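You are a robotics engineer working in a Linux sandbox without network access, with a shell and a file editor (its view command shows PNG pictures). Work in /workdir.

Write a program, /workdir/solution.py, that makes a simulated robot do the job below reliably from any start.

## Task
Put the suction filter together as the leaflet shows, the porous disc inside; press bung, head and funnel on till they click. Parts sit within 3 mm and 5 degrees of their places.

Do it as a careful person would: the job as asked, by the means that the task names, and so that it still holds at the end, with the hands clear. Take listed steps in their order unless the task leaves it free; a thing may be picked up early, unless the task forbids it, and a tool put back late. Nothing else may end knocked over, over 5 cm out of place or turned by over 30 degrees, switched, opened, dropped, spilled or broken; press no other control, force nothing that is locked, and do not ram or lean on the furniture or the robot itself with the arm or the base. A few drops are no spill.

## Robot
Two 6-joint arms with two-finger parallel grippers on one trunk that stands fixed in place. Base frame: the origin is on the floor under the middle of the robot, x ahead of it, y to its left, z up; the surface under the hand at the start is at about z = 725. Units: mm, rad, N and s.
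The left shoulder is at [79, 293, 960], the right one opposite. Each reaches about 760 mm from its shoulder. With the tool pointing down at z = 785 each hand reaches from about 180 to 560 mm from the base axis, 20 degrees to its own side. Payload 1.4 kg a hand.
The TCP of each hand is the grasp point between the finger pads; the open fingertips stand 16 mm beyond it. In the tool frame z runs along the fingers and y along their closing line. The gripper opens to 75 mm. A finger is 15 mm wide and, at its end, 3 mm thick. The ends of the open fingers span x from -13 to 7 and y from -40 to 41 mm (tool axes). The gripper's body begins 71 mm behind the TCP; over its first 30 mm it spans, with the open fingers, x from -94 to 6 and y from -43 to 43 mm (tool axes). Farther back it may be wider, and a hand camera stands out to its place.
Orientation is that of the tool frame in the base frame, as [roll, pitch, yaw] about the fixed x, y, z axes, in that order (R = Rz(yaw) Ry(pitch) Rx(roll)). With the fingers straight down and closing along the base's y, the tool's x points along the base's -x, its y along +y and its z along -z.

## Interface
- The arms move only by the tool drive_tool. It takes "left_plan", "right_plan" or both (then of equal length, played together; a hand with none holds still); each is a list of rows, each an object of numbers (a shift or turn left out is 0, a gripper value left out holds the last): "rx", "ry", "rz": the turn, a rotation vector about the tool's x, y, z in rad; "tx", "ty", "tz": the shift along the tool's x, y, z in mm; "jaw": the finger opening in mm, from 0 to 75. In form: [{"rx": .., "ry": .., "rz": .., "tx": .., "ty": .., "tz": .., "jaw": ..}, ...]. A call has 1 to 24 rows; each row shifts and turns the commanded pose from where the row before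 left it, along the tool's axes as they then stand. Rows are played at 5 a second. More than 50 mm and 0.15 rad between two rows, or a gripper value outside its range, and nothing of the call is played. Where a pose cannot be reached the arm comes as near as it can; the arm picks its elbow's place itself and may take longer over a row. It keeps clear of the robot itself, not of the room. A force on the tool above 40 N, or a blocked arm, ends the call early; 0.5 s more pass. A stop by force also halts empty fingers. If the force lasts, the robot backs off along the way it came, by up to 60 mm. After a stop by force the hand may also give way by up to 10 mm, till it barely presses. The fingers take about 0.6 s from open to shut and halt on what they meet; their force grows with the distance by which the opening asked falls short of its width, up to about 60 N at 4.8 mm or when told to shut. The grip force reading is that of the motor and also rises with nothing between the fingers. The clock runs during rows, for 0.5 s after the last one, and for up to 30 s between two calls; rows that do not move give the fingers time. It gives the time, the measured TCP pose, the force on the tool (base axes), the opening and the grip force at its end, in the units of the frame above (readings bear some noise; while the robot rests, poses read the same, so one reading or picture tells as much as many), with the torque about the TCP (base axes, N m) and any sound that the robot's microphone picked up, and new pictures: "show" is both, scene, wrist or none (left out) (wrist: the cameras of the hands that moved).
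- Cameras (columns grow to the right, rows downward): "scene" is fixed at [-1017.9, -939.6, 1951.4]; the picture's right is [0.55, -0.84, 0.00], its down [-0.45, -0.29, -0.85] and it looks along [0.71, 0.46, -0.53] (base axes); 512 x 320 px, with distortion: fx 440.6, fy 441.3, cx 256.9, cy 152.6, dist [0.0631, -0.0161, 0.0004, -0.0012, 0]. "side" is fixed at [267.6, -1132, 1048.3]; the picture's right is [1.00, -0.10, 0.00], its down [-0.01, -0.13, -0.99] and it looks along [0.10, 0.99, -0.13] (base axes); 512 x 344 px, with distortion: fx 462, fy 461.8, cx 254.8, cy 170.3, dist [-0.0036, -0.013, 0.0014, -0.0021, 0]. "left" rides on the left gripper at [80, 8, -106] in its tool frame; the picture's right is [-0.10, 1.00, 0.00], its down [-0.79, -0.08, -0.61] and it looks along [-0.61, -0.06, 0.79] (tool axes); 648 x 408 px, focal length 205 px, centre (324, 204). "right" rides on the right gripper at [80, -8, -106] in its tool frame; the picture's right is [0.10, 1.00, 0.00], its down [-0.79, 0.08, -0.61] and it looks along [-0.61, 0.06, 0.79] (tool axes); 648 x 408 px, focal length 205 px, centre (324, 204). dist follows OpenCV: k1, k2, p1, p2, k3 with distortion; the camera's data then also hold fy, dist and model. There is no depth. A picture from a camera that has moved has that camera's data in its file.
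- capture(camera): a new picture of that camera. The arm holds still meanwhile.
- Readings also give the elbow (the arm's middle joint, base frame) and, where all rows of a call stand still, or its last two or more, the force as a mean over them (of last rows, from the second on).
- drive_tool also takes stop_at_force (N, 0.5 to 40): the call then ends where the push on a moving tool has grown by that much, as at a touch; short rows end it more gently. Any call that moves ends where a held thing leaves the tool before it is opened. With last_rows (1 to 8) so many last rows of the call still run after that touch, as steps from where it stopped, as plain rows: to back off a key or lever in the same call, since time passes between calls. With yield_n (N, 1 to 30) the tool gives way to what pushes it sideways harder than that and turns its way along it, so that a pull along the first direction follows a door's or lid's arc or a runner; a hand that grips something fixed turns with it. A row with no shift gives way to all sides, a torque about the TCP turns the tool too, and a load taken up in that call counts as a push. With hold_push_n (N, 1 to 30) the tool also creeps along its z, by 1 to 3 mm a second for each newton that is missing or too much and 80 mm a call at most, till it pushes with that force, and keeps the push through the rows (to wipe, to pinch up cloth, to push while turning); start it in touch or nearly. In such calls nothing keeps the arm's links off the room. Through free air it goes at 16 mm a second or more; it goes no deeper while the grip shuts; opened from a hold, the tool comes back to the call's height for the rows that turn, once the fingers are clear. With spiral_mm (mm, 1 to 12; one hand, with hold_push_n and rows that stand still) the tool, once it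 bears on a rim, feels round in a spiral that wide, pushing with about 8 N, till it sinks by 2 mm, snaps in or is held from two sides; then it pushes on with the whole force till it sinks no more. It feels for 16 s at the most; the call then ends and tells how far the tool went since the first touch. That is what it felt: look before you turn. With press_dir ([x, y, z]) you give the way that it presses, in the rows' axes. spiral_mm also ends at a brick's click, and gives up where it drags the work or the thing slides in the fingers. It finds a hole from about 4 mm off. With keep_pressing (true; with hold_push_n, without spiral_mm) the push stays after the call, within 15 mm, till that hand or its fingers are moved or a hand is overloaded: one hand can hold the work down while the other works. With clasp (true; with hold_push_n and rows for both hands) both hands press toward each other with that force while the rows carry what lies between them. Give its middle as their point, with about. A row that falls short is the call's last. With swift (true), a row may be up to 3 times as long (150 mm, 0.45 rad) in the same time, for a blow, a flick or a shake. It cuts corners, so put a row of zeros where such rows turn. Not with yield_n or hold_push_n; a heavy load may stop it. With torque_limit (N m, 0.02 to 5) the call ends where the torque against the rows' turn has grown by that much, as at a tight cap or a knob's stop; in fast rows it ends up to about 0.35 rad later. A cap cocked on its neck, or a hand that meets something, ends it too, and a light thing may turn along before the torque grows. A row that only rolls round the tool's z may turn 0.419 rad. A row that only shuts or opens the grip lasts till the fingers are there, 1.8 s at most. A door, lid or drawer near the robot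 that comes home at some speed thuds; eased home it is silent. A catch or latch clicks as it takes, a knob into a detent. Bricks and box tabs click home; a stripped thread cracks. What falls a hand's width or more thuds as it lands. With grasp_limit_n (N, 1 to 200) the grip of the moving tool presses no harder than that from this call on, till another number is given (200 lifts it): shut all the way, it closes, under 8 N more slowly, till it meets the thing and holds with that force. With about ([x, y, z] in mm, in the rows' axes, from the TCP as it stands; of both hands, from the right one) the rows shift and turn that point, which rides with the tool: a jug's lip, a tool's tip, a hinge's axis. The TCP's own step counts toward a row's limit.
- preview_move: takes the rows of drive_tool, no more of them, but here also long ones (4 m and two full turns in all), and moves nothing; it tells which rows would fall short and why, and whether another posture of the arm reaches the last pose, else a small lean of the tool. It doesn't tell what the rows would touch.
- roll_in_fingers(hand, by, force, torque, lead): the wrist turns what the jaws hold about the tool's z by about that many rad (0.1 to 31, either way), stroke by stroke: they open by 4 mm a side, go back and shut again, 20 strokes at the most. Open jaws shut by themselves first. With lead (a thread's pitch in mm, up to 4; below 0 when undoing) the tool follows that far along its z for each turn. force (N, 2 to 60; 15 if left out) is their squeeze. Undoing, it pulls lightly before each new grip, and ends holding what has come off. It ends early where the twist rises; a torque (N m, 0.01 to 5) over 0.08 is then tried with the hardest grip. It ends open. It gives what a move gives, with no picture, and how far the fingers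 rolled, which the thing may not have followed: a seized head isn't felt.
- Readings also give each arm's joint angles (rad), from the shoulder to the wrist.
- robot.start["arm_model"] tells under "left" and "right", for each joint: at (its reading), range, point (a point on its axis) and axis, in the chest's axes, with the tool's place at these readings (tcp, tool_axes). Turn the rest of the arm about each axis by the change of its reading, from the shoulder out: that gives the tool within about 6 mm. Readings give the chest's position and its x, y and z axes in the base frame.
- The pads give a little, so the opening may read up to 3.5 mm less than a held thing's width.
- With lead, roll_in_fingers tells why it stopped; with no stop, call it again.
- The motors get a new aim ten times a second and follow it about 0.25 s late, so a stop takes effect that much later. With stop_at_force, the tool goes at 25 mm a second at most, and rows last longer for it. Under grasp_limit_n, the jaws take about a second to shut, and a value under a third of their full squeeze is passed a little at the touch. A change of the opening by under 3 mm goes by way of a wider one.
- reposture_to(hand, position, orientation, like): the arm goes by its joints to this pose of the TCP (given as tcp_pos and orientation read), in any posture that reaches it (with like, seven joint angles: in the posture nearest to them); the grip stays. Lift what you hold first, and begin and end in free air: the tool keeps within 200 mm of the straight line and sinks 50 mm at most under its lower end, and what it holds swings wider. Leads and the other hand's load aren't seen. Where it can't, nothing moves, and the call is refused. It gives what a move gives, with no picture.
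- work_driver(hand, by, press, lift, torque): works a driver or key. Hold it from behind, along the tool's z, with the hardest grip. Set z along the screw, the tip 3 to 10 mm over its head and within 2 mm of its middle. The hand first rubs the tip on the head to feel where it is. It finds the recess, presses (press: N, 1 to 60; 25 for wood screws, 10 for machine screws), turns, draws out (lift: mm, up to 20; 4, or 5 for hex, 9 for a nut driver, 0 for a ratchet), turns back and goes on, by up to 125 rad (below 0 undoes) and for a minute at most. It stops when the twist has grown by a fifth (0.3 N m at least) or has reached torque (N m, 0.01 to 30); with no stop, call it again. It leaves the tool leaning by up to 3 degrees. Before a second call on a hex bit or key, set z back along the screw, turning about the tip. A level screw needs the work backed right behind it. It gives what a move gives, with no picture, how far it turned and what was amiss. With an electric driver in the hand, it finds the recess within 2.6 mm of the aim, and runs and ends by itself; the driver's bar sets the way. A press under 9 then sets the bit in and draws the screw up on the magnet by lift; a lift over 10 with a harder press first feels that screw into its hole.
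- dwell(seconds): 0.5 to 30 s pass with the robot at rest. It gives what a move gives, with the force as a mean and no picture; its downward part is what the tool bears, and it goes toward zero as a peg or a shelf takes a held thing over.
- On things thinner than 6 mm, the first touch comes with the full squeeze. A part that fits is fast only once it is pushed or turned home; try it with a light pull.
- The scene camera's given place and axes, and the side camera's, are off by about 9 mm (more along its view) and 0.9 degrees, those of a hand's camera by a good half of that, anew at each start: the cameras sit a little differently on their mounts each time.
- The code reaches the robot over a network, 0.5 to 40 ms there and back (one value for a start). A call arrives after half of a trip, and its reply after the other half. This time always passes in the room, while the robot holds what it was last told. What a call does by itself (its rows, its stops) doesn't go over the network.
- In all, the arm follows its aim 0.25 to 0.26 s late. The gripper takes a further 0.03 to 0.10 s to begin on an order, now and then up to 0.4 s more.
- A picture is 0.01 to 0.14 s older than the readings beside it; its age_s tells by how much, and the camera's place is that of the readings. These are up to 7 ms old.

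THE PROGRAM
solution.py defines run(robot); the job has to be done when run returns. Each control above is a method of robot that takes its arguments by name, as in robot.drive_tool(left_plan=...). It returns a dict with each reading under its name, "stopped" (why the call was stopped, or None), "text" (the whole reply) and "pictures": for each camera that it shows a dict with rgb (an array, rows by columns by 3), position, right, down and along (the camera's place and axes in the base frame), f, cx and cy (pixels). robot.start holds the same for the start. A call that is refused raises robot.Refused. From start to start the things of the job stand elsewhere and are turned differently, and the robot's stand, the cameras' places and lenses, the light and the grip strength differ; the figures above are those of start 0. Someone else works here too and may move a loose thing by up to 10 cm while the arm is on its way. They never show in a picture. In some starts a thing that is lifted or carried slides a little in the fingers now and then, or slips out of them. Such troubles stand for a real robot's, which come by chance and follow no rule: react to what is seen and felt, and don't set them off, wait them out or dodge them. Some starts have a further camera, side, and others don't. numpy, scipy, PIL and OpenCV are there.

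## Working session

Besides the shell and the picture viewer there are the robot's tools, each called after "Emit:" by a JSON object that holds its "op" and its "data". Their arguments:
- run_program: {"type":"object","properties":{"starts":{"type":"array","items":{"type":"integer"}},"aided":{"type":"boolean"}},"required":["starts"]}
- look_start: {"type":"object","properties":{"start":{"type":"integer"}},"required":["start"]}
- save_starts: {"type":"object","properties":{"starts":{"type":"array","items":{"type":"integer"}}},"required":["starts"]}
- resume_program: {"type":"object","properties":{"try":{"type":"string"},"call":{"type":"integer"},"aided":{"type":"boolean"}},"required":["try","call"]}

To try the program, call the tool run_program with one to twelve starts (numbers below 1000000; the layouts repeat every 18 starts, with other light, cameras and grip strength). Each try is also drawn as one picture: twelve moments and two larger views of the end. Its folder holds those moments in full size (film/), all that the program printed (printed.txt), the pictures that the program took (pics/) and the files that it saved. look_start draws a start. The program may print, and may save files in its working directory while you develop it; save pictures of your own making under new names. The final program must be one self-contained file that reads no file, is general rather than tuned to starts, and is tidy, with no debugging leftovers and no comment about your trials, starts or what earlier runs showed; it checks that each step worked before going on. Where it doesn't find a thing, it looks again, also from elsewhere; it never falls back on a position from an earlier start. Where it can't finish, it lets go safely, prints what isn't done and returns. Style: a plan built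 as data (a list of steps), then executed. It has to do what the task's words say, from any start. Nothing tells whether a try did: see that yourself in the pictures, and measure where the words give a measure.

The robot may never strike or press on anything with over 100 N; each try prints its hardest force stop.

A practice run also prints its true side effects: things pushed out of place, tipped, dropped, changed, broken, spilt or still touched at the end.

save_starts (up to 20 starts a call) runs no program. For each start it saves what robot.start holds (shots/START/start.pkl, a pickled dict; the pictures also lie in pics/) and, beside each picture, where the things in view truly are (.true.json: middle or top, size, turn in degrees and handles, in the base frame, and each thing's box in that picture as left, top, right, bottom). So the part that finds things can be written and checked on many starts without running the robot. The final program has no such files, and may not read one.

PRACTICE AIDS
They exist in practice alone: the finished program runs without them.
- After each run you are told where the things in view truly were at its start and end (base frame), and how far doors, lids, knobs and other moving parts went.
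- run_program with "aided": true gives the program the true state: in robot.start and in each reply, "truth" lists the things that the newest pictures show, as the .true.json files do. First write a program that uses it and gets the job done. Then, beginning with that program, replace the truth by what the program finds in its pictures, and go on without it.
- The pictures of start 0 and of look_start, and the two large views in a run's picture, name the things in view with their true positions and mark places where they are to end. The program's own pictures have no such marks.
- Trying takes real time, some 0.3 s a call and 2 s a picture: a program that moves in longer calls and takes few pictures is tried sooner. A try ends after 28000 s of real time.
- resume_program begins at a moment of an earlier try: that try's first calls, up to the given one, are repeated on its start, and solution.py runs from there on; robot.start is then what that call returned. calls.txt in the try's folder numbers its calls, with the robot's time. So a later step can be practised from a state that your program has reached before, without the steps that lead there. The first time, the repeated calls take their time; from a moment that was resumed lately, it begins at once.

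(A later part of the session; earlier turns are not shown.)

```bash
cd /workdir && cat src/a_geometry.py && cat dev/harness.py && cat dev/build.py && cat dev/ed.py
```

```text
"""Puts the suction filter together: bung, head, disc, funnel and lid, one on top of the other.

The arms' readings are some degrees off, so each hand calibrates itself as it goes: its camera against
its own fingers, its joints against the outline of the green board. All places are kept in the board's
frame: origin on the table under its middle, x away from the robot, z up; units are mm, rad and N.
The parts are solids of revolution and are found by fitting their contours to the hand cameras' pictures.
"""
import re
from collections import Counter
from copy import copy
from dataclasses import dataclass
from typing import Callable

import cv2
import numpy as np
from scipy.spatial.transform import Rotation

cv2.setNumThreads(1)

TABLE_Z = 725.0
BOARD_HALF = np.array([115.0, 250.0])
BOARD_TOP = 8.0
FOOT_AT = np.array([25.0, 0.0, BOARD_TOP])
FOOT_HALF = np.array([50.0, 70.0])
FOOT_TOP = 22.0
UP = np.array([0.0, 0.0, 1.0])
DEG = np.pi / 180


class Setback(Exception):
    """An attempt went wrong in a way that a fresh look and another attempt may mend."""


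# ---------------------------------------------------------------------------------------------- geometry

def norm(v):
    return np.linalg.norm(v, axis=-1)


def dot(a, b):
    return (a * b).sum(-1)


def unit(v):
    return v / (norm(v)[..., None] + 1e-12)


def turn(rotvec):
    """Rotation matrices of rotation vectors."""
    rotvec = np.array(rotvec, float)
    return Rotation.from_rotvec(rotvec.reshape(-1, 3)).as_matrix().reshape(rotvec.shape + (3,))


def rotvec_of(matrix):
    return Rotation.from_matrix(matrix.reshape(-1, 3, 3)).as_rotvec().reshape(matrix.shape[:-1])


def angle_between(a, b):
    return np.arctan2(norm(np.cross(a, b)), dot(a, b))


def swing(a, b):
    """The least rotation that takes the direction a to b."""
    return turn(unit(np.cross(a, b) + [0, 1e-9, 0]) * angle_between(a, b)[..., None])


def frame(axes=np.eye(3), origin=(0, 0, 0)):
    """Homogeneous transforms; both arguments may be batches."""
    origin = np.asarray(origin, float)
    pose = np.zeros(np.broadcast_shapes(axes.shape[:-2], origin.shape[:-1]) + (4, 4))
    pose[..., :3, :3], pose[..., :3, 3], pose[..., 3, 3] = axes, origin, 1
    return pose


def origin_of(pose):
    return pose[..., :3, 3]


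def axes_of(pose):
    return pose[..., :3, :3]


def axis_of(pose):
    return pose[..., :3, 2]


def inverse(pose):
    return np.linalg.inv(pose)


def carry(pose, points):
    """Points (n, 3) given in a frame, or in each of a batch of frames, as seen from outside."""
    return points @ np.swapaxes(axes_of(pose), -1, -2) + origin_of(pose)[..., None, :]


def shifted(pose, by):
    return frame(axes_of(pose), origin_of(pose) + by)


def nudged(pose, change):
    """The pose turned about its own origin by change[:3] and shifted by change[3:], in outer axes."""
    return frame(turn(change[..., :3]) @ axes_of(pose), origin_of(pose) + change[..., 3:])


def change_between(start, end):
    """The change with which nudged() takes start to end."""
    spin = rotvec_of(axes_of(end) @ np.swapaxes(axes_of(start), -1, -2))
    return np.concatenate([spin, origin_of(end) - origin_of(start)], -1)


def pointing_down(heading, lean):
    """Tool axes with the fingers down, then leant so that they point that far toward the heading."""
    heading, lean = np.asarray(heading, float)[..., None], np.asarray(lean, float)[..., None]
    return turn(heading * UP) @ turn(lean * [0, -1, 0]) @ np.diag([-1.0, 1.0, -1.0])


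def box_distance(points, middle, half):
    """Signed distance to a box, in as many dimensions as the points have."""
    beyond = abs(points - middle) - half
    return norm(np.maximum(beyond, 0)) + np.minimum(beyond.max(-1), 0)


def ground_height(points):
    """Height of the table, the board or the foot's plate under the points."""
    on_board = (abs(points[..., :2]) < BOARD_HALF).all(-1)
    on_foot = (abs(points[..., :2] - FOOT_AT[:2]) < FOOT_HALF).all(-1)
    return np.where(on_foot, FOOT_TOP, on_board * BOARD_TOP)


# -------------------------------------------------------------------------------------------- kinematics

class Chain:
    """One arm as its motors read it, in the base frame: a waist, three parallel joints and a wrist."""

    def __init__(self, model, chest):
        self.live = norm(np.array(model["axis"])) > 0.5
        self.at = np.array(model["at"])[self.live]
        self.limits = np.array(model["range"])[self.live]
        self.points = np.array(model["point"])[self.live] + chest
        self.axes = unit(np.array(model["axis"])[self.live])
        self.tool = frame(turn(rotvec_of(np.array(model["tool_axes"]).T)), np.array(model["tcp"]) + chest)

    def links(self, joints):
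        """How far each link has moved from where the model has it."""
        spins = turn((joints - self.at)[..., None] * self.axes)
        steps = frame(spins, self.points - (spins @ self.points[..., None])[..., 0])
        moved = [steps[..., 0, :, :]]
        for index in range(1, 6):
            moved.append(moved[-1] @ steps[..., index, :, :])
        return moved

    def forward(self, joints):
        return self.links(joints)[-1] @ self.tool

    def jacobian(self, joints):
        """Turn and shift of the tool (rows) for a turn of each joint (columns)."""
        return change_between(self.forward(joints), self.forward(joints + 1e-5 * np.eye(6))).T / 1e-5

    def solve(self, pose):
        """The joints for tool poses, and how far (rad) they are from their ends and from a straight elbow."""
        waist, yaw_axis, roll_axis = self.points[0], self.axes[4], self.axes[5]
        wrist0 = self.points[5] + roll_axis * dot(self.points[4] - self.points[5], roll_axis)
        moved = pose @ inverse(self.tool)
        wrist = carry(moved, wrist0[None])[..., 0, :]
        out0, out = np.cross(self.axes[1], UP), unit((wrist - waist) * [1, 1, 0])
        heading = np.arctan2(np.cross(out0, out)[..., 2], dot(out0, out))

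        def flat(vector, outward=out0):
            return dot(vector, outward) + 1j * vector[..., 2]

        upper, fore = flat(self.points[2] - self.points[1]), flat(self.points[3] - self.points[2])
        pitch = np.angle(flat(axes_of(moved) @ roll_axis, out) / flat(roll_axis))
        reach = (flat(wrist - waist, out) - flat(self.points[1] - waist)
                 - flat(wrist0 - self.points[3]) * np.exp(1j * pitch))
        cosine = (abs(reach) ** 2 + abs(upper) ** 2 - abs(fore) ** 2) / (2 * abs(reach) * abs(upper))
        shoulder = np.angle(reach / upper * np.exp(1j * np.arccos(np.clip(cosine, -1, 1))))
        elbow = np.angle((reach - upper * np.exp(1j * shoulder)) / fore)
        arm = turn(heading[..., None] * UP) @ turn(-pitch[..., None] * self.axes[1])
        rest = np.swapaxes(arm, -1, -2) @ axes_of(moved)
        third = np.cross(yaw_axis, roll_axis)
        yaw = np.arctan2(dot(third, rest @ roll_axis), dot(roll_axis, rest @ roll_axis))
        roll = np.arctan2(dot(third, yaw_axis @ rest), dot(yaw_axis, yaw_axis @ rest))
        joints = self.at + np.stack([heading * self.axes[0, 2], -shoulder, shoulder - elbow, elbow - pitch,
                                     yaw, roll], -1)
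        middle = self.limits.mean(1)
        joints = (joints - middle + np.pi) % (2 * np.pi) - np.pi + middle
        return joints, np.minimum(self.slack(joints), (0.985 * (abs(upper) + abs(fore)) - abs(reach)) / 240)

    def slack(self, joints):
        return np.minimum(joints - self.limits[:, 0], self.limits[:, 1] - joints).min(-1)


class Calibration:
    """Learns, from sightings of the board, where a tool truly is for a given reading.

    The unknowns are the joints' offsets, the joints' gains, the stand of the arm and the seat of the hand."""

    SPREAD = np.r_[np.array([1, 1.5, 1.5, 3.5, 2.5, 2.5]) * DEG, [0.008] * 6,
                   np.array([0.8, 1, 4]) * DEG, 35, 35, 8, [0.25 * DEG] * 3, [0.8] * 3]
    JITTER = np.diag(np.r_[[0.14 * DEG] * 3, [0.6] * 3] ** 2)

    def __init__(self, chain):
        self.chain = chain
        self.base = frame()
        self.values = np.zeros(len(self.SPREAD))
        self.covariance = np.eye(len(self.SPREAD))
        self.sightings = []

    def corrections(self, joints, values):
        """The transforms that go before and after a read pose to make it the true one."""
        offset, gain, stand, seat = np.split(values * self.SPREAD, 4, -1)
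        waist = frame(origin=self.chain.points[0])
        bent = self.chain.forward(joints + offset + gain * (joints - self.chain.at))
        before = self.base @ nudged(waist, stand) @ inverse(waist) @ bent @ inverse(self.chain.forward(joints))
        return before, nudged(frame(), seat)

    def true_pose(self, read, values=None):
        before, after = self.corrections(self.chain.solve(read)[0], self.values if values is None else values)
        return before @ read @ after

    def read_pose(self, true):
        joints = self.chain.at
        for _ in range(3):
            before, after = self.corrections(joints, self.values)
            read = inverse(before) @ true @ inverse(after)
            joints = self.chain.solve(read)[0]
        return read

    def linearised(self, reads, mount):
        """The camera's poses for readings, and how they change with the unknowns."""
        cameras = self.true_pose(reads) @ mount
        varied = self.true_pose(reads, (self.values + 1e-3 * np.eye(len(self.values)))[:, None]) @ mount
        return cameras, change_between(cameras, varied).transpose(1, 2, 0) / 1e-3

    def predict(self, read, mount):
        """The camera's pose for a reading, with its covariance."""
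        (camera,), (slope,) = self.linearised(read[None], mount)
        return camera, slope @ self.covariance @ slope.T + self.JITTER

    def learn(self, read, mount, sighting):
        camera, rows, targets = sighting
        whiten = np.linalg.inv(np.linalg.cholesky(np.eye(6) + rows @ self.JITTER @ rows.T))
        self.sightings.append((read, camera, whiten @ rows, whiten @ targets))
        reads, seen, rows, targets = map(np.array, zip(*self.sightings))
        for step in range(4):
            cameras, slopes = self.linearised(reads, mount)
            misses = (rows @ change_between(seen, cameras)[..., None])[..., 0] - targets
            trust = 1 / np.sqrt(1 + (step > 1) * dot(misses, misses) / 40)
            slope = (rows @ slopes * trust[:, None, None]).reshape(-1, len(self.values))
            self.covariance = np.linalg.inv(slope.T @ slope + np.eye(len(self.values)))
            self.values = self.values - self.covariance @ (slope.T @ (misses * trust[:, None]).ravel() + self.values)


import sys, pickle, time, traceback, builtins
np.set_printoptions(suppress=True, linewidth=220, precision=2)
BUDGET = 380
LOG = {'f': None, 'n': 0, 't': 0, 'rec': None, 'pic': 0}
def debug(*a):
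    builtins.print(f"[{LOG['n']} {LOG['t']:.0f}s]", *a, file=LOG['f'] or sys.stdout, flush=True)
def print(*a):
    builtins.print(*a)
    if LOG['f']: debug('PRINT', *a)
def debug_draw(tag, v, items):
    im = cv2.resize(np.clip(v.rgb, 0, 255).astype(np.uint8), None, fx=2, fy=2, interpolation=cv2.INTER_CUBIC)
    for k, (sh, p) in enumerate(items):
        o = Outline(v, sh, p, [x for j, x in enumerate(items) if j != k])
        for q in o.pixels * 2 + .5: cv2.circle(im, tuple((q * 16).round().astype(int)), 10, [(0, 255, 0), (255, 0, 255), (0, 255, 255)][min(k, 2)], -1, cv2.LINE_AA, 4)
    cv2.imwrite(f"d{LOG['n']:03d}_{tag}.jpg", np.ascontiguousarray(im[::-1, ::-1, ::-1]))
TN = {'bung': 'rubber bung', 'head': 'filter head', 'disc': 'porous disc', 'funnel': 'filter funnel', 'lid': 'funnel lid', 'foot': 'suction foot'}
def debug_truth(tag, part, pose):
    T = LOG['rec'].truth if LOG['rec'] else {}
    s = ''
    if TN[part.name] in T and 'filter set board' in T:
        b = T['filter set board']['centre']; t = T[TN[part.name]]
        s = f"true {np.array(t['centre']) - [b[0], b[1], 725]} tilt {t.get('tilt')} @{t['n']}"
    debug(tag, part.name, part.shape.middle(pose), 'tilt', round(float(angle_between(axis_of(pose), UP) / DEG), 1), axis_of(pose)[:2] / DEG, s)
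class Rec:
    def __init__(s, robot):
        s.r = robot; s.start = robot.start; s.Refused = robot.Refused; s.f = open('log.pkl', 'wb'); s.truth = {}; s.put('start', {}, s.start)
    def put(s, n, k, r):
        pickle.dump((n, k, r), s.f); s.f.flush(); LOG['t'] = r.get('time', LOG['t'])
        for t in r.get('truth') or []: s.truth[t['name']] = dict(t, n=LOG['n'])
        if r.get('stopped'): debug('STOPPED', r['stopped'])
        for l in r['text'].split('\n'):
            if any(w in l for w in ('heard', 'sound', 'click', 'thud', 'microphone', 'out of reach', 'fall short')): debug('TEXT', l[:300])
    def __getattr__(s, n):
        def f(**k):
            if LOG['n'] > BUDGET: raise RuntimeError('call budget')
            r = getattr(s.r, n)(**k); LOG['n'] += 1; s.put(n, k, r); return r
        return f
def wrap(f):
    def g(robot):
        LOG['f'] = open('out.txt', 'w'); LOG['rec'] = Rec(robot); t = time.process_time()
        try: f(LOG['rec'])
        except Exception:
            debug(traceback.format_exc()); raise
        finally: debug('cpu', time.process_time() - t)
    return g
"""build.py dev [tail.py] | final"""
import sys,glob,re
src='\n\n'.join(open(f).read() for f in sorted(glob.glob('/workdir/src/*.py')))
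if sys.argv[1]=='final':
    src=''.join(l for l in src.splitlines(True) if not re.match(r'\s*debug\w*\(',l))
else:
    src+='\n\n'+open('/workdir/dev/harness.py').read()
    if len(sys.argv)>2: src+='\n\n'+open(sys.argv[2]).read()
    src+='\n\nrun = wrap(run)\n'
open('/workdir/solution.py','w').write(src)
compile(src,'solution.py','exec'); print(len(src.splitlines()),'lines')
def sub(f, a, b):
    f = f if '/' in f else __import__('glob').glob(f'/workdir/src/{f}_*.py')[0]
    s = open(f).read(); assert s.count(a) == 1, (f, a, s.count(a)); open(f, 'w').write(s.replace(a, b))
def block(f, a, b, new):
    f = f if '/' in f else __import__('glob').glob(f'/workdir/src/{f}_*.py')[0]
    s = open(f).read(); i = s.index(a); j = s.index(b, i + 1) if b else len(s); open(f, 'w').write(s[:i] + new + s[j:])
```

```bash
cd /workdir && cat src/b_vision.py
```

```text
# ------------------------------------------------------------------------------------------------ shapes

RED, BLUE, YELLOW, CREAM, WHITE, STEEL, GREEN, NAVY = range(8)


class Shape:
    """A solid of revolution about z. Its profile is a list of (radius, height), with the colour where a new
    one begins, that runs outward along the underside, up the outside and back inward."""

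    def __init__(self, *profile):
        self.corners = np.array([corner[:2] for corner in profile], float)
        self.colours = np.zeros(len(profile), int)
        for index, corner in enumerate(profile):
            if len(corner) > 2:
                self.colours[index:] = corner[2]
        self.runs = np.roll(self.corners, -1, 0) - self.corners
        self.normals = unit(self.runs[:, ::-1] * [1, -1])
        self.radius, self.height = self.corners.max(0)
        rings = [(r, z, a) for r, z in self.corners if r > 0
                 for a in np.linspace(0, 2 * np.pi, max(14, int(2 * r)), endpoint=False)]
        r, z, a = np.array(rings).T
        self.rims = np.c_[r * np.cos(a), r * np.sin(a), z]
        self.rim_tangents = np.c_[-np.sin(a), np.cos(a), 0 * a]

    def middle(self, pose):
        return origin_of(pose) + axis_of(pose) * self.height / 2

    def contour(self, eye):
        """Points and tangents of the rims, and of the outline of the walls as seen from the eye."""
        points, tangents = [self.rims], [self.rim_tangents]
        for corner, run, normal in zip(self.corners, self.runs, self.normals):
            if normal[0] < 0.3 or norm(run) < 3:
                continue
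            cosine = (dot(normal, corner) - normal[1] * eye[2]) / (normal[0] * norm(eye[:2]))
            if abs(cosine) >= 1:
                continue
            count = int(norm(run) / 3)
            places = corner + run * (np.arange(count)[:, None] + 0.5) / count + 0.02 * normal
            for angle in np.arctan2(eye[1], eye[0]) + np.arccos(cosine) * np.array([-1, 1]):
                plane = np.array([[np.cos(angle), np.sin(angle), 0], UP])
                points.append(places @ plane)
                tangents.append(np.tile(unit(run) @ plane, (count, 1)))
        return np.vstack(points), np.vstack(tangents)

    def cast(self, eye, rays):
        """How far unit rays from the eye run till they meet the shape, and the colour there (-1: none)."""
        across, along = self.normals.T
        level = dot(self.normals, self.corners) - along * eye[2]
        a = across ** 2 * (1 - rays[:, 2:] ** 2) - (along * rays[:, 2:]) ** 2 + 1e-15
        b = across ** 2 * (rays[:, :2] @ eye[:2])[:, None] + level * along * rays[:, 2:]
        c = across ** 2 * dot(eye[:2], eye[:2]) - level ** 2
        root = np.sqrt(np.maximum(b * b - a * c, 0))
        ranges = np.stack([-b - root, -b + root]) / a
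        x, y, z = (eye[k] + ranges * rays[:, k:k + 1] for k in range(3))
        r, z = np.hypot(x, y) - self.corners[:, 0], z - self.corners[:, 1]
        share = (r * self.runs[:, 0] + z * self.runs[:, 1]) / dot(self.runs, self.runs)
        met = (abs(r * across + z * along) < 0.005) & (share >= 0) & (share <= 1) & (ranges > 0)
        ranges = np.where(met, ranges, np.inf).min(0)
        nearest = ranges.min(1)
        return nearest, np.where(np.isfinite(nearest), self.colours[ranges.argmin(1)], -1)

    def distance(self, pose, points):
        """Signed distance from the cylinders that the outer walls enclose."""
        local = (points - origin_of(pose)) @ axes_of(pose)
        flat = np.stack([np.hypot(local[..., 0], local[..., 1]), local[..., 2]], -1)
        return np.min([box_distance(flat, [0, z + rise / 2], [r + max(flare, 0), rise / 2])
                       for (r, z), (flare, rise) in zip(self.corners, self.runs) if rise > 0], 0)

    def resting(self, middles, axis):
        """Poses with that axis in which the shape touches the ground, its middle over the given places."""
        poses = frame(swing(UP, axis), middles * [1, 1, 0] - axis * self.height / 2)
        rims = carry(poses, self.rims[::2] * [0.94, 0.94, 1])
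        return shifted(poses, (ground_height(rims) - rims[..., 2]).max(-1)[..., None] * UP)


# ---------------------------------------------------------------------------------------------- pictures

# Outlines of the left hand's open fingers as its camera sees them, in tool axes; the right hand mirrors them.
FINGER_OUTLINES = (
    np.array([[-21.4, 60.1, -68.6], [3.7, 62.0, -67.3], [5.1, 60.9, -49.7], [5.8, 44.7, -12.7], [5.0, 40.2, 15.4],
              [4.6, 37.4, 15.9], [-7.4, 37.4, 12.6], [-59.9, 40.1, -48.9]]),
    np.array([[-52.8, -39.5, -39.1], [-7.3, -37.6, 15.0], [5.9, -38.0, 16.3], [4.8, -40.9, 14.5], [5.3, -45.2, -11.5],
              [5.3, -63.0, -53.6], [5.2, -63.1, -61.5], [-55.4, -62.5, -61.9]]))
WIDE_OPEN = 75.0


def ramp(value, low, high):
    return np.clip((value - low) / (high - low), 0, 1)


def sample(image, pixels):
    """The image at pixel places (..., 2), interpolated."""
    places = pixels.reshape(-1, pixels.shape[-2], 2).astype(np.float32)
    values = cv2.remap(image, places, None, cv2.INTER_LINEAR, borderMode=cv2.BORDER_REPLICATE)
    return values.reshape(pixels.shape[:-1] + image.shape[2:])


def peak_near(values, index):
    """For each row, where the parabola through the values around the index peaks."""
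    index = np.clip(index, 1, values.shape[1] - 2)
    low, top, high = (values[np.arange(len(values)), index + k] for k in (-1, 0, 1))
    return index + np.clip((low - high) / (2 * np.minimum(low - 2 * top + high, -1e-6)), -1, 1)


def likeness(rgb):
    """How well white-balanced pixels fit each colour, from 0 to 1; the colours make a new first axis."""
    red, green, blue = np.log(np.moveaxis(rgb, -1, 0) + 4)
    warm, cool = red - green, blue - green
    light = ramp(green, 3.3, 3.9)
    return np.stack([
        ramp(warm, 0.4, 0.75) * ramp(cool, -0.9, -0.6),
        ramp(cool, 0.1, 0.32) * ramp(-warm, 0.1, 0.3),
        ramp(-cool, 0.45, 0.85) * ramp(warm, -0.25, -0.05) * ramp(-warm, -0.7, -0.5),
        ramp(-cool - 0.3 * warm, 0.0, 0.09) * ramp(cool, -0.55, -0.4) * ramp(-abs(warm), -0.38, -0.22) * light,
        ramp(-abs(cool), -0.3, -0.15) * ramp(-abs(warm), -0.45, -0.25) * light,
        np.ones_like(red),
        ramp(-warm, 0.2, 0.35) * ramp(-cool, 0.05, 0.15),
        ramp(cool, 0.05, 0.2) * ramp(-warm, 0.05, 0.2)])


class View:
    """A hand camera's picture, white-balanced on the table, with the camera's pose in the board's frame."""

    def __init__(self, picture, read, jaw, side):
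        self.read, self.jaw, self.side = read, jaw, side
        self.focal, self.centre = picture["f"], np.array([picture["cx"], picture["cy"]]) - 0.5
        self.raw = picture["rgb"]
        rgb = self.raw.astype(np.float32)
        small = cv2.resize(rgb, None, fx=0.25, fy=0.25, interpolation=cv2.INTER_AREA).reshape(-1, 3)
        pale = small[small.min(1) > 0.6 * small.max(1)]
        pale = pale[pale.mean(1) >= 0.6 * np.percentile(pale.mean(1), 97)]
        cast = np.median(pale / pale.mean(1, keepdims=True), 0)
        self.rgb = (rgb / cast * 200 / np.percentile(pale.mean(1), 70)).astype(np.float32)
        self.size = np.array(rgb.shape[1::-1])
        self.colours = likeness(cv2.GaussianBlur(self.rgb, (0, 0), 0.8))
        self.camera = self.mount = self.sighting = self.cover = None

    @property
    def tool(self):
        return self.camera @ inverse(self.mount)

    def project(self, points, camera=None):
        camera = self.camera if camera is None else camera
        local = (points - origin_of(camera)) @ axes_of(camera)
        return self.centre + self.focal * local[..., :2] / np.maximum(local[..., 2:], 1)

    def rays(self, pixels):
        return unit(np.c_[(pixels - self.centre) / self.focal, np.ones(len(pixels))]) @ axes_of(self.camera).T

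    def frames(self, pixels):
        return ((pixels > 4) & (pixels < self.size - 5)).all(-1)

    def edge(self, points, tangents, camera=None):
        """Where points of an edge show, the edge's normals there, and how a shift moves them along those."""
        pixels = self.project(points, camera)
        normals = unit(self.project(points + 0.05 * tangents, camera) - pixels)[:, ::-1] * [-1, 1]
        moved = self.project(points[:, None] + 0.01 * np.eye(3), camera) - pixels[:, None]
        return pixels, normals, dot(moved, normals[:, None]) / 0.01

    def finger_outlines(self):
        return [(outline + [0, sign * (self.jaw - WIDE_OPEN) / 2, 0]) * [1, self.side, 1]
                for outline, sign in zip(FINGER_OUTLINES, (1, -1))]

    def set_mount(self, mount):
        """Sets the camera's pose on the tool and marks what the fingers (1) and the hand's body (2) cover."""
        self.mount = mount
        self.cover = np.zeros(self.size[::-1], np.uint8)
        near, far = self.finger_outlines()
        body = np.array([[-45, 75, -200], [-45, 52, -68], [-45, -52, -68], [-45, -75, -200]])
        slide = np.array([[0, 20, -90], [0, 20, -60], [0, -34, -60], [0, -34, -90]]) + [0, self.jaw / 2, 0]
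        for outline, mark in ((near, 1), (np.vstack([far, far[0] - [20, 0, 25]]), 1), (body, 2),
                              (slide * [1, self.side, 1], 2)):
            polygon = [self.project(outline, mount).round().astype(np.int32)]
            cv2.fillPoly(self.cover, polygon, mark)
            cv2.polylines(self.cover, polygon, True, mark, 5)

    def shows(self, points):
        """Whether points lie in the picture, not hidden by the hand."""
        pixels = self.project(points)
        column, row = np.moveaxis(np.clip(pixels.round(), 0, self.size - 1).astype(int), -1, 0)
        local = (points - origin_of(self.tool)) @ axes_of(self.tool)
        before_fingers = (abs(local[..., 1]) < self.jaw / 2 + 1.5) | (local[..., 0] > 6) & (local[..., 2] < 16)
        return self.frames(pixels) & (self.cover[row, column] <= before_fingers)


def fit_mount(views, nominal):
    """The camera's true pose on the tool, from the outline of the open fingers in its pictures."""
    view = views[0]
    image = np.mean([each.raw for each in views], 0).max(2).astype(np.float32)
    points, tangents = [], []
    for outline in view.finger_outlines():
        for start, end in zip(outline, outline[1:]):
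            count = max(1, int(norm(view.project(end, nominal) - view.project(start, nominal)) / 5))
            points += list(start + (end - start) * np.arange(1, count + 1)[:, None] / (count + 1))
            tangents += [unit(end - start) * view.side] * count
    points, tangents = np.array(points), np.array(tangents)

    normals = view.edge(points, tangents, nominal)[1]
    shifts = np.mgrid[-14:15:1.5, -14:15:1.5, -24:25:2].reshape(3, -1).T @ axes_of(nominal).T
    pixels = view.project(points - shifts[:, None], nominal)
    smooth = np.log(np.clip(cv2.GaussianBlur(image, (0, 0), 1.5), 40, 130))
    contrast = (sample(smooth, pixels + 3 * normals) - sample(smooth, pixels - 3 * normals)).sum(1)
    mount = shifted(nominal, shifts[contrast.argmax()])

    prior = np.diag(np.r_[[0.3 * DEG] * 3, [6.0] * 3] ** -2)
    for reach in (4, 3, 2, 2, 1.5):
        pixels, normals, slopes = view.edge(points, tangents, mount)
        steps = np.arange(-reach - 1, reach + 1.1, 0.5)
        profile = sample(image, pixels[:, None] + normals[:, None] * steps[:, None])
        rise = profile[:, 4:] + profile[:, 3:-1] - profile[:, 1:-3] - profile[:, :-4]
        misses = peak_near(rise, rise.argmax(1)) / 2 - reach
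        weights = ramp(rise.max(1), 15, 55) / (1 + (4 * misses / reach) ** 2) / 0.5 ** 2
        rows = -np.c_[np.cross(points - origin_of(mount), slopes), slopes]
        mount = nudged(mount, np.linalg.solve((rows.T * weights) @ rows + prior,
                                              (rows.T * weights) @ misses + prior @ change_between(mount, nominal)))
    return mount


def board_outline(eye):
    """Points, tangents and outward directions along the board's outline as it is seen from the eye."""
    sides = []
    for outward in np.array([[1.0, 0, 0], [0, 1, 0], [-1, 0, 0], [0, -1, 0]]):
        tangent = np.cross(UP, outward)
        middle = outward * np.r_[BOARD_HALF, 0]
        middle[2] = BOARD_TOP * (dot(eye - middle, outward) < 0)
        half = abs(tangent[:2]) @ BOARD_HALF
        sides += [(middle + along * tangent, tangent, outward) for along in np.arange(5 - half, half - 4, 5)]
    return np.array(sides).transpose(1, 0, 2)


def find_board(views):
    """The rough pose of the board in the views' frame, or None: green inside its outline and pale outside."""
    points, _, outward = (values[::4] for values in board_outline(500 * UP))
    inner = np.vstack([points - 18 * outward, points[::2] * 0.7])
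    places = np.mgrid[250:700:10, -350:351:10, TABLE_Z:TABLE_Z + 1].reshape(3, -1).T
    best, board = 0.25, None
    for heading in np.arange(-30, 31, 5) * DEG:
        poses = frame(turn(heading * UP), places)
        shares = []
        for colour, ring in ((GREEN, inner), (WHITE, points + 18 * outward)):
            seen = [(view, view.project(carry(poses, ring))) for view in views]
            shares.append(np.mean([sample(view.colours[colour], pixels) * view.frames(pixels)
                                   for view, pixels in seen], (0, 2)))
        score = shares[0] * shares[1]
        if score.max() > best:
            best, board = score.max(), poses[score.argmax()]
    return board


def sight_board(view, camera, covariance):
    """Matches the board's outline, starting from a guess of the camera's pose.

    Gives (pose, rows, targets), which says that rows @ change = targets, within 1, for the change from
    that pose to the true one; or None where too little of the outline shows."""
    guess, prior = camera, np.linalg.inv(covariance)
    for share in (1, 0.5, 0.2, 0.05, 0):
        points, tangents, _ = board_outline(origin_of(camera))
        pixels, normals, slopes = view.edge(points, tangents, camera)
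        rows = -np.c_[np.cross(points - origin_of(camera), slopes), slopes]
        framed = view.frames(pixels)
        if framed.sum() < 15:
            return None
        reach = np.ceil(2 + share * min(40, 3 * np.sqrt(dot(rows @ covariance, rows)[framed].max())))
        steps = np.arange(-reach - 4, reach + 4.1, 0.5)
        profile = sample(view.rgb, pixels[:, None] + normals[:, None] * steps[:, None])
        red, like = profile[..., 0] ** 2 / 200, likeness(profile)
        rise = red[:, 10:-6] + red[:, 9:-7] - red[:, 7:-9] - red[:, 6:-10]
        merit = rise * (like[GREEN, :, :-16] > 0.3) * (like[WHITE, :, 16:] > 0.7) * (red[:, 16:] > 32)
        found = framed & (merit.max(1) > 20)
        if found.sum() < 15:
            return None
        rows, misses = rows[found], (peak_near(rise, merit.argmax(1)) / 2 - reach)[found]
        change = np.zeros(6)
        for scale in reach * np.array([1, 0.5, 0.25, 0.15, 0.15]):
            weights = 1 / (1 + ((misses - rows @ change) / scale) ** 2) / max(0.8, reach / 4) ** 2
            change = np.linalg.solve((rows.T * weights) @ rows + prior,
                                     (rows.T * weights) @ misses + prior @ change_between(camera, guess))
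        camera = nudged(camera, change)
    reduced = np.linalg.qr(np.c_[rows, misses - rows @ change] * np.sqrt(weights)[:, None], mode="r")
    return camera, reduced[:6, :6], reduced[:6, 6]


def blend_sighting(guess, covariance, sighting):
    """The most likely camera pose, given a guess and what the board's outline says."""
    if sighting is None:
        return guess
    camera, rows, targets = sighting
    prior = np.linalg.inv(covariance)
    return nudged(camera, np.linalg.solve(rows.T @ rows + prior,
                                          rows.T @ targets + prior @ change_between(camera, guess)))


class Outline:
    """The edges of a shape that show in a view, with the colours that belong on their two sides."""

    def __init__(self, view, shape, pose, others=()):
        self.view = view
        eye = origin_of(view.camera)
        local_eye = (eye - origin_of(pose)) @ axes_of(pose)
        points, tangents = shape.contour(local_eye)
        facing = shape.cast(local_eye, unit(points - local_eye))[0] > norm(points - local_eye) - 0.7
        self.count = facing.sum()
        points, tangents = carry(pose, points[facing]), tangents[facing] @ axes_of(pose).T
        clear = view.shows(points)
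        for other, place in others:
            if other.distance(place, np.linspace(eye, shape.middle(pose), 15)).min() < 60:
                ranges = other.cast((eye - origin_of(place)) @ axes_of(place), unit(points - eye) @ axes_of(place))[0]
                clear &= ranges > norm(points - eye) - 2
        self.points = points[clear]
        self.pixels, self.normals, self.slopes = view.edge(self.points, tangents[clear])
        beside = np.vstack([self.pixels - 1.5 * self.normals, self.pixels + 1.5 * self.normals])
        self.sides = shape.cast(local_eye, view.rays(beside) @ axes_of(pose))[1].reshape(2, -1)
        self.inner = self.sides[0] == self.sides[1]
        self.scale = view.focal / max(30, dot(shape.middle(pose) - eye, axis_of(view.camera)))

    def colour_fit(self, pixels, gap):
        """How well the colours at that gap on both sides fit, were the edges at these pixels (..., n, 2)."""
        own = np.maximum(self.sides.max(0), 0)
        width, height = self.view.size
        stacked = self.view.colours.reshape(-1, width)
        stands_out = np.select([(own <= YELLOW) | (own == NAVY), own == CREAM], [0.8, 0.3], 0)
        fit = 1
        for side, sign in zip(self.sides, (-1, 1)):
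            places = np.clip(pixels + sign * gap * self.normals, 0, self.view.size - 1)
            like = sample(stacked, places + np.where(side < 0, own, side)[:, None] * [0, height])
            fit = fit * np.where(side < 0, 1 - stands_out * like, np.where(own == CREAM, 0.4 + 0.6 * like, like))
        return fit

    def support(self, shifts, slack):
        """How much of the outline the picture bears out, give or take the slack, for each shift of the shape;
        and how much it could."""
        if len(self.points) < 8:
            return np.zeros(len(shifts)), 0.0
        gap = max(1.5, slack * self.scale)
        pixels = self.view.project(self.points + shifts[:, None])
        low, high = (sample(self.view.rgb, pixels + sign * gap * self.normals) for sign in (-1, 1))
        contrast = norm(high - low) / (norm(high + low) / 2 + 60)
        weights = np.where(self.inner, 0.5, 1.0) / self.count
        return (ramp(contrast, 0.02, 0.14) * self.colour_fit(pixels, gap)) @ weights, weights.sum()

    def match(self, reach):
        """How far along their normals the edges are found (px, up to reach), and how much each find counts."""
        steps = np.arange(-np.ceil(reach) - 1, np.ceil(reach) + 1.1, 0.5)
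        pixels = self.pixels + self.normals * steps[:, None, None]
        along = self.normals[:, ::-1] * [1, -1]
        profile = sum(sample(self.view.rgb, pixels + k * along) for k in (-1.3, 0, 1.3)) / 3
        rise = norm(profile[4:] + profile[3:-1] - profile[1:-3] - profile[:-4]).T
        strength = rise / (norm(profile[2:-2]).T + 60)
        peaks = (rise >= np.roll(rise, 1, 1)) & (rise >= np.roll(rise, -1, 1))
        peaks[:, [0, -1]] = False
        worth = peaks * strength / (strength + 0.15) * ramp(strength, 0.02, 0.06) * self.colour_fit(pixels[2:-2], 2).T
        best = (worth * np.exp(-0.5 * (steps[2:-2] / reach) ** 2)).argmax(1)
        return steps[2] + peak_near(rise, best) / 2, worth[np.arange(len(best)), best]


def support(shape, pose, views, others=(), shifts=np.zeros((1, 3)), slack=0.8):
    """From 0 to 1, how well the views bear out that the shape is at the pose, for each shift of it."""
    shares = [Outline(view, shape, pose, others).support(shifts, slack) for view in views]
    found = sum((share[0] for share in shares), np.zeros(len(shifts)))
    return found / max(sum(share[1] for share in shares), 0.35)


def fit_shape(shape, guess, views, others=(), shift=10.0, tilt=15 * DEG, reach=5.0):
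    """Moves a shape from a guess till its edges lie on those in the views.

    shift (mm, one figure or one for each axis) and tilt tell how far off the guess may be."""
    centred = shifted(guess, axis_of(guess) * shape.height / 2)
    lowered = inverse(centred) @ guess
    prior = np.diag(np.r_[[tilt] * 3, np.ones(3) * shift] ** -2.0)
    pose = centred
    for span in reach * np.array([1, 1, 0.7, 0.5, 0.3, 0, 0]):
        rows, misses, worth, scales = [], [], [], []
        for view in views:
            outline = Outline(view, shape, pose @ lowered, others)
            if len(outline.points) < 8:
                continue
            pixels = max(2.0, span * outline.scale)
            miss, weight = outline.match(pixels)
            rows.append(np.c_[np.cross(outline.points - origin_of(pose), outline.slopes), outline.slopes])
            misses.append(miss)
            worth.append(weight)
            scales.append(np.full(len(miss), pixels))
        if not rows:
            break
        rows, misses, worth, scales = map(np.concatenate, (rows, misses, worth, scales))
        change = np.zeros(6)
        for share in (1, 0.5, 0.25, 0.2):
            weights = worth / (1 + ((misses - rows @ change) / (share * scales)) ** 2) / (0.3 * scales) ** 2
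            change = np.linalg.solve((rows.T * weights) @ rows + prior,
                                     (rows.T * weights) @ misses + prior @ change_between(pose, centred))
        pose = nudged(pose, change)
    return pose @ lowered
```

```bash
cd /workdir && grep -v '\]    \|check\|route\|refit\|held [01]' runs/017_start13/out.txt | cut -c1-150
```

```text
[0 0s] STEP find the foot 1
[12 25s] left True [-0.04 -0.04  0.02  0.11 -0.25  0.07]
[12 25s] left True [-0.01  0.03  0.   -0.17  0.15  0.03]
[12 25s] left True [ 0.03 -0.   -0.03  0.06  0.04 -0.08]
[12 25s] right True [-0.04 -0.11 -0.    0.44 -0.03 -0.01]
[12 25s] right True [ 0.05 -0.02 -0.03  0.17  0.12  0.03]
[12 25s] right True [-0.    0.1   0.04 -0.51 -0.07 -0.01]
[12 25s] STEP put the bung into the foot 1
[12 25s] detected bung 0.69
[12 25s] found bung [ 77.3  227.14  22.81] tilt 0.6 [0.39 0.46] true [ 77. 227.  22.] tilt 0 @12
[12 25s] detected lid 0.85
[12 25s] found lid [ -79.88 -154.68   23.28] tilt 0.8 [-0.84 -0.13] true [ -79. -155.   22.] tilt 0 @12
[12 25s] detected head 0.8
[12 25s] found head [-113.25  -60.06   37.48] tilt 1.1 [-1.04  0.31] true [-113.  -60.   36.] tilt 0 @12
[12 25s] detected funnel 0.86
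[12 25s] found funnel [ 16.12 117.95  47.13] tilt 0.3 [-0.22 -0.25] true [ 17. 118.  45.] tilt 0 @12
[12 25s] detected disc 0.77
[12 25s] found disc [-132.96  146.65   10.43] tilt 12.6 [-12.54   0.05] true [-133.  147.   10.] tilt 13 @12
[12 25s] move bung 0 lean 25.0 grasp 11 costs 2.0 3.9 6.0 direct [5.96  inf]
[27 57s] gripped 42.8 44 53.4 [-1.65  0.63  1.47]
[29 60s] held bung [ 76.75 226.58  37.8 ] tilt 0.8 [-0.09 -0.75] true [ 77. 226.  37.] tilt 0 @29
[32 66s] held bung [ 21.5   -0.43 103.54] tilt 0.4 [ 0.38 -0.03] true [ 21.   0. 103.] tilt 1 @32
[32 66s] base foot [25.41 -0.57 37.  ] tilt 0.0 [0. 0.] true [27.  0. 37.] tilt 0 @32
[35 71s] held bung [25.42  0.19 91.11] tilt 0.5 [ 0.47 -0.01] true [25.  0. 91.] tilt 1 @35
[35 71s] base foot [25.74 -0.32 37.  ] tilt 0.0 [0. 0.] true [27.  0. 37.] tilt 0 @35
[37 74s] held bung [25.63  0.07 84.5 ] tilt 0.6 [0.57 0.01] true [26.  0. 84.] tilt 1 @37
[37 74s] base foot [25.8  -0.56 37.  ] tilt 0.0 [-0. -0.] true [27.  0. 37.] tilt 0 @37
[42 83s]   push 15.5 [ 0.31 -0.92 16.48] [-0.55  0.44  1.19] [0.01, 0.07, -0.02]
[43 84s]   push 13.5 [ 0.32 -0.6  14.37] [-0.15  0.23  1.17] [0.03, 0.06, 0.0]
[44 86s]   push 11.5 [ 0.42 -0.68 13.37] [-1.19  0.5   5.23] [-0.01, 0.02, -0.02]
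[45 87s]   push 9.5 [ 0.32 -0.58 12.76] [-2.17  1.14  8.71] [-0.02, -0.11, 0.0]
[46 89s]   push 4.5 [-0.34 -0.48  4.91] [-1.75  1.16 10.43] [0.01, 0.06, 0.01]
[47 90s]   push 2.5 [-0.64 -0.87  3.99] [-2.24  1.82  4.41] [0.09, -0.03, -0.01]
[48 91s]   push 0.5 [-0.34 -0.36  3.59] [-1.1   0.01  9.86] [0.19, -0.06, 0.05]
[49 92s]   push -1.5 [0.06 0.25 2.9 ] [-1.93  0.21 13.41] [0.24, -0.07, 0.05]
[50 94s]   push -3.5 [-0.03  0.25  2.49] [-3.46  1.55 13.74] [0.27, -0.09, 0.06]
[51 95s]   push -5.5 [-0.03  0.35  2.19] [-3.72  1.58 15.78] [0.32, -0.12, 0.08]
[52 97s] pushed 4.1 eased [-4.84  2.88  3.66] []
[55 102s] placed 0.76 [-0.66  0.6   2.  ] bung [25.15  0.04 66.5 ] tilt 0.0 [ 0.   -0.02] true [25.  0. 66.] tilt 0 @55
[55 102s] STEP press the bung on till it clicks 1
[59 105s] base bung [24.87 -0.58 66.38] tilt 0.0 [ 0. -0.] true [25.  0. 66.] tilt 0 @59
[62 110s] base bung [24.94 -0.34 66.44] tilt 0.0 [ 0. -0.] true [25.  0. 66.] tilt 0 @62
[65 115s]   push 2 [-0.69 -0.07  1.94] [-0.82  0.77  1.23] [0.03, 0.06, 0.0]
[66 116s]   push 0 [-0.27 -0.35  0.23] [-0.15  0.19  1.34] [-0.02, 0.01, -0.01]
[67 118s]   push -2 [ 0.03 -0.23 -1.07] [ 0.   -0.35  2.07] [0.04, 0.06, -0.05]
[68 119s] TEXT heard: snap
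[68 119s]   push -4 [-0.16 -0.21 -2.47] [-0.54  0.26  4.1 ] [0.06, 0.05, 0.01]
[68 119s] pushed -2.1 eased [-0.54  0.26  4.1 ] ['snap']
[69 121s] STEP put the head into the bung 1
[69 121s] move head 1 lean 20.0 grasp 10 costs 1.2 2.9 4.2 direct [4.86 4.17]
[84 146s] gripped 54.0 56 52.6 [-0.49 -1.02  5.03]
[86 149s] held head [-113.74  -57.93   52.54] tilt 0.5 [-0.46  0.13] true [-113.  -59.   52.] tilt 0 @86
[89 153s] held head [ 23.72   1.5  128.95] tilt 0.7 [ 0.04 -0.65] true [ 24.   1. 128.] tilt 1 @89
[89 153s] base bung [25.04  0.23 64.9 ] tilt 0.0 [ 0. -0.] true [25.  0. 65.] tilt 0 @89
[92 158s] held head [ 24.3   -0.79 117.38] tilt 0.5 [ 0.51 -0.16] true [ 25.  -1. 117.] tilt 1 @92
[92 158s] base bung [25.12  0.5  64.83] tilt 0.0 [ 0. -0.] true [25.  0. 65.] tilt 0 @92
[97 167s] held head [ 27.49   1.29 111.78] tilt 0.5 [ 0.29 -0.4 ] true [ 28.   1. 111.] tilt 0 @97
[97 167s] base bung [25.03  0.5  64.88] tilt 0.0 [ 0. -0.] true [25.  0. 65.] tilt 0 @97
[99 170s]   push 27.1 [ 0.87 -0.61 27.85] [0.42 0.55 0.08] [0.01, 0.04, 0.01]
[100 172s]   push 25.1 [ 0.48 -0.46 26.13] [-0.08  0.38  0.61] [-0.02, 0.04, 0.01]
[101 173s]   push 23.1 [-0.01 -0.   25.42] [-0.43  0.53  3.04] [0.01, 0.02, 0.01]
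[102 175s]   push 21.1 [-0.37  0.52 22.41] [0.06 0.19 0.84] [0.02, 0.01, 0.0]
[103 177s]   push 16.1 [-0.34  0.43 18.03] [-0.63 -0.38  1.94] [0.01, 0.07, 0.01]
[104 178s]   push 11.1 [-0.02 -0.23 13.75] [-1.31 -0.68  4.04] [-0.03, 0.08, 0.01]
[105 180s]   push 6.1 [ 0.01 -0.02  9.33] [-2.86 -2.    5.43] [-0.01, 0.08, -0.05]
[106 182s]   push 4.1 [-0.28  0.15  8.72] [-0.6  -0.44  7.31] [-0.01, 0.08, -0.03]
[107 183s]   push 2.1 [-0.36  0.33  7.84] [-2.23 -1.9   9.09] [-0.04, 0.06, 0.02]
[108 185s]   push 0.1 [-0.17 -0.36  7.16] [-1.93 -1.41 11.05] [-0.02, 0.06, 0.01]
[109 186s]   push -1.9 [-0.05 -0.01  5.05] [-1.97 -1.25  9.9 ] [-0.04, 0.13, 0.02]
[110 188s]   push -3.9 [-0.42  0.41  2.68] [-1.77 -1.41  9.33] [-0.02, 0.11, 0.05]
[111 189s]   push -5.9 [-0.61  0.28  1.18] [-1.61 -1.37  9.5 ] [-0.01, 0.1, 0.01]
[112 191s] TEXT heard: snap
[112 191s]   push -7.9 [-0.49  0.33 -1.4 ] [-1.71 -1.3  11.68] [-0.05, 0.11, 0.02]
[113 192s] pushed 0.1 eased [-3.64 -2.67  1.9 ] ['snap', 'snap']
[116 197s] placed 0.73 [ 0.28 -0.18  0.14] head [25.32  0.32 79.82] tilt 0.3 [ 0.09 -0.3 ] true [26.  0. 79.] tilt 0 @116
[116 197s] STEP lay the disc into the head 1
[116 197s] move disc 1 lean 25.0 grasp 11 costs 4.2 3.9 8.1 direct [8.53 8.07]
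[130 220s] gripped 38.9 40 25.8 [-0.53 -0.7   1.72]
[132 222s] held disc [-134.93  145.7    24.21] tilt 12.0 [-11.92  -0.93] true [-134.  145.   25.] tilt 13 @132
[136 231s] held disc [ 21.14  -1.9  132.63] tilt 0.9 [0.46 0.73] true [ 22.  -2. 132.] tilt 2 @136
[136 231s] base head [25.74 -0.07 79.42] tilt 0.0 [ 0. -0.] true [26.  0. 79.] tilt 0 @136
[141 240s] held disc [ 26.15  -2.09 122.68] tilt 0.6 [-0.16  0.61] true [ 27.  -2. 122.] tilt 1 @141
[141 240s] base head [25.67  0.06 79.47] tilt 0.0 [ 0. -0.] true [26.  0. 79.] tilt 0 @141
[144 245s] held disc [ 26.49  -1.26 115.99] tilt 1.0 [-0.63  0.79] true [ 27.  -2. 116.] tilt 1 @144
[144 245s] base head [25.33  0.73 79.53] tilt 0.0 [0. 0.] true [26.  0. 79.] tilt 0 @144
[149 254s]   push 5.5 [-0.79 -0.09  6.07] [0.7  0.26 0.85] [-0.03, -0.04, 0.0]
[150 256s]   push 3.5 [-0.88 -0.22  4.28] [-0.08 -0.39  1.01] [-0.06, 0.03, 0.05]
[151 257s]   push 1.5 [-0.87 -0.04  3.52] [1.   0.43 6.5 ] [-0.16, -0.01, 0.0]
[152 259s] pushed 4.4 eased [-0.43 -0.57  4.2 ] ['snap', 'snap']
[154 262s] held disc [ 25.7    0.5  116.66] tilt 0.7 [0.48 0.56] true [ 27.   0. 116.] tilt 2 @154
[154 262s] base head [25.35  0.75 79.66] tilt 0.0 [0. 0.] true [26.  0. 79.] tilt 0 @154
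[159 271s]   push 5.5 [-0.5  -0.18  6.23] [0.49 0.28 0.82] [-0.01, 0.03, 0.01]
[160 273s]   push 3.5 [0.02 0.58 4.81] [-0.04 -0.38  1.1 ] [-0.02, 0.01, 0.0]
[161 274s] TEXT heard: pop
[161 274s]   push 1.5 [-0.07  0.44  2.68] [0.57 0.16 2.84] [-0.03, 0.02, 0.02]
[162 276s] TEXT heard: snap
[162 276s]   push -0.5 [ 0.22 -0.05  2.1 ] [-3.88 -2.98  3.55] [-0.06, -0.05, 0.0]
[163 277s]   push -2.5 [ 0.41 -0.83  1.62] [-1.15 -1.16  7.09] [-0.11, -0.02, 0.0]
[164 279s] pushed 2.6 eased [-4.25 -3.27  1.9 ] ['snap', 'snap', 'pop', 'snap']
[167 283s] placed 0.68 [0.11 0.12 0.34] disc [ 25.47   0.87 107.7 ] tilt 0.4 [-0.44 -0.08] true [ 26.   1. 107.] tilt 1 @167
[167 283s] STEP put the funnel on the head 1
[167 283s] move funnel 0 lean 25.0 grasp 11 costs 1.5 3.3 4.8 direct [4.8  6.42]
[182 307s] gripped 54.4 56 52.9 [-2.18  0.96  1.73]
[184 310s] held funnel [ 17.33 117.42  60.82] tilt 0.6 [ 0.38 -0.44] true [ 18. 117.  60.] tilt 0 @184
[187 314s] held funnel [ 21.53  -1.01 170.78] tilt 0.6 [ 0.58 -0.26] true [ 22.  -1. 170.] tilt 0 @187
[187 314s] base head [25.61 -0.22 79.24] tilt 0.0 [0. 0.] true [26.  0. 79.] tilt 1 @187
[190 320s] held funnel [ 24.92  -0.49 155.59] tilt 0.4 [0.38 0.05] true [ 26.  -1. 155.] tilt 0 @190
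[190 320s] base head [25.85  0.13 79.4 ] tilt 0.0 [ 0. -0.] true [26.  0. 79.] tilt 1 @190
[195 329s] held funnel [ 24.87   1.26 144.35] tilt 0.7 [ 0.6  -0.26] true [ 25.   1. 143.] tilt 0 @195
[195 329s] base head [25.93  0.26 79.34] tilt 0.0 [ 0. -0.] true [26.  0. 79.] tilt 1 @195
[197 332s]   push 5.5 [0.05 0.92 4.98] [ 0.29 -1.22  1.35] [0.02, 0.06, 0.04]
[198 333s]   push 3.5 [-0.43  1.54  2.27] [ 1.06 -1.3   0.42] [0.02, 0.02, -0.01]
[199 334s]   push 1.5 [-0.32  1.35  1.57] [ 0.42 -0.99  0.95] [-0.01, 0.04, -0.01]
[200 336s] TEXT heard: snap
[200 336s]   push -0.5 [-0.6   0.87 -0.04] [ 1.04 -1.08  4.  ] [0.03, 0.08, 0.02]
[200 336s] pushed 0.4 eased [ 1.04 -1.08  4.  ] ['snap', 'snap', 'pop', 'snap', 'snap']
[203 340s] placed 0.80 [-0.61  0.78  1.24] funnel [ 25.33   1.04 140.18] tilt 0.5 [0.25 0.39] true [ 26.   1. 139.] tilt 1 @203
[203 340s] STEP put the lid on the funnel 1
[203 340s] move lid 1 lean 25.0 grasp 11 costs 1.8 4.1 5.9 direct [7.35 5.94]
[221 371s] gripped 16.6 17.4 25.7 [-0.22 -0.71  1.47]
[223 374s] held lid [ -79.15 -154.34   40.33] tilt 0.7 [-0.66 -0.22] true [ -78. -154.   40.] tilt 0 @223
[225 376s] STOPPED stopped in row 9 (right hand): the held thing left the tool; the commanded pose is now the measured one
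[225 376s] PRINT Could not put the lid on the funnel this time: the right arm was stopped (stopped in row 9 (right hand): the held thing left the tool
[225 376s] STEP put the lid on the funnel 2
[232 384s] detected lid 0.92
[232 384s] found lid [ -61.23 -152.45   21.45] tilt 0.8 [-0.76  0.37] true [ -61. -151.   22.] tilt 0 @232
[232 384s] move lid 1 lean 25.0 grasp 11 costs 1.8 4.1 5.9 direct [7.61 5.94]
[252 417s] gripped 16.6 17.4 26.1 [-0.58  0.15  1.01]
[254 420s] held lid [ -61.48 -152.56   40.04] tilt 0.8 [-0.81  0.08] true [ -60. -153.   40.] tilt 0 @254
[256 425s] rebased [-5.19 -0.33 -7.62] [-2.69 -1.83 -0.85]
[257 426s] held lid [ 32.99   0.88 219.25] tilt 1.0 [-0.99  0.01] true [ 33.   0. 220.] tilt 2 @257
[257 426s] base funnel [ 25.03   0.78 139.65] tilt 0.0 [0. 0.] true [ 26.   1. 139.] tilt 1 @257
[262 435s] held lid [ 27.65   2.42 203.55] tilt 1.2 [-1.02 -0.57] true [ 28.   1. 205.] tilt 0 @262
[262 435s] base funnel [ 25.02   1.16 139.51] tilt 0.0 [0. 0.] true [ 26.   1. 139.] tilt 1 @262
[267 444s] held lid [ 23.58  -0.5  189.11] tilt 1.1 [0.9  0.57] true [ 23.  -2. 190.] tilt 2 @267
[267 444s] base funnel [ 25.48   0.71 138.71] tilt 0.0 [-0.  0.] true [ 26.   1. 139.] tilt 1 @267
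[272 454s]   push 7.5 [-1.   -0.45  7.24] [0.59 0.7  0.93] [-0.03, 0.04, -0.02]
[273 455s]   push 5.5 [-0.91 -0.85  6.25] [0.82 0.63 4.26] [-0.09, 0.13, -0.05]
[274 456s]   push 3.5 [-0.61 -0.88  4.66] [0.94 0.65 7.45] [-0.12, 0.19, -0.01]
[275 458s] pushed 5.5 eased [1.44 0.88 6.51] ['snap', 'snap', 'pop', 'snap', 'snap']
[278 462s] placed 0.75 [ 0.95 -0.17 -0.61] lid [ 26.43   0.54 181.5 ] tilt 0.8 [0.67 0.49] true [ 26.   1. 182.] tilt 0 @278
[278 462s] STEP take the hands away 1
[280 466s] PRINT The suction filter is put together.
[280 466s] cpu 22.437144509
```

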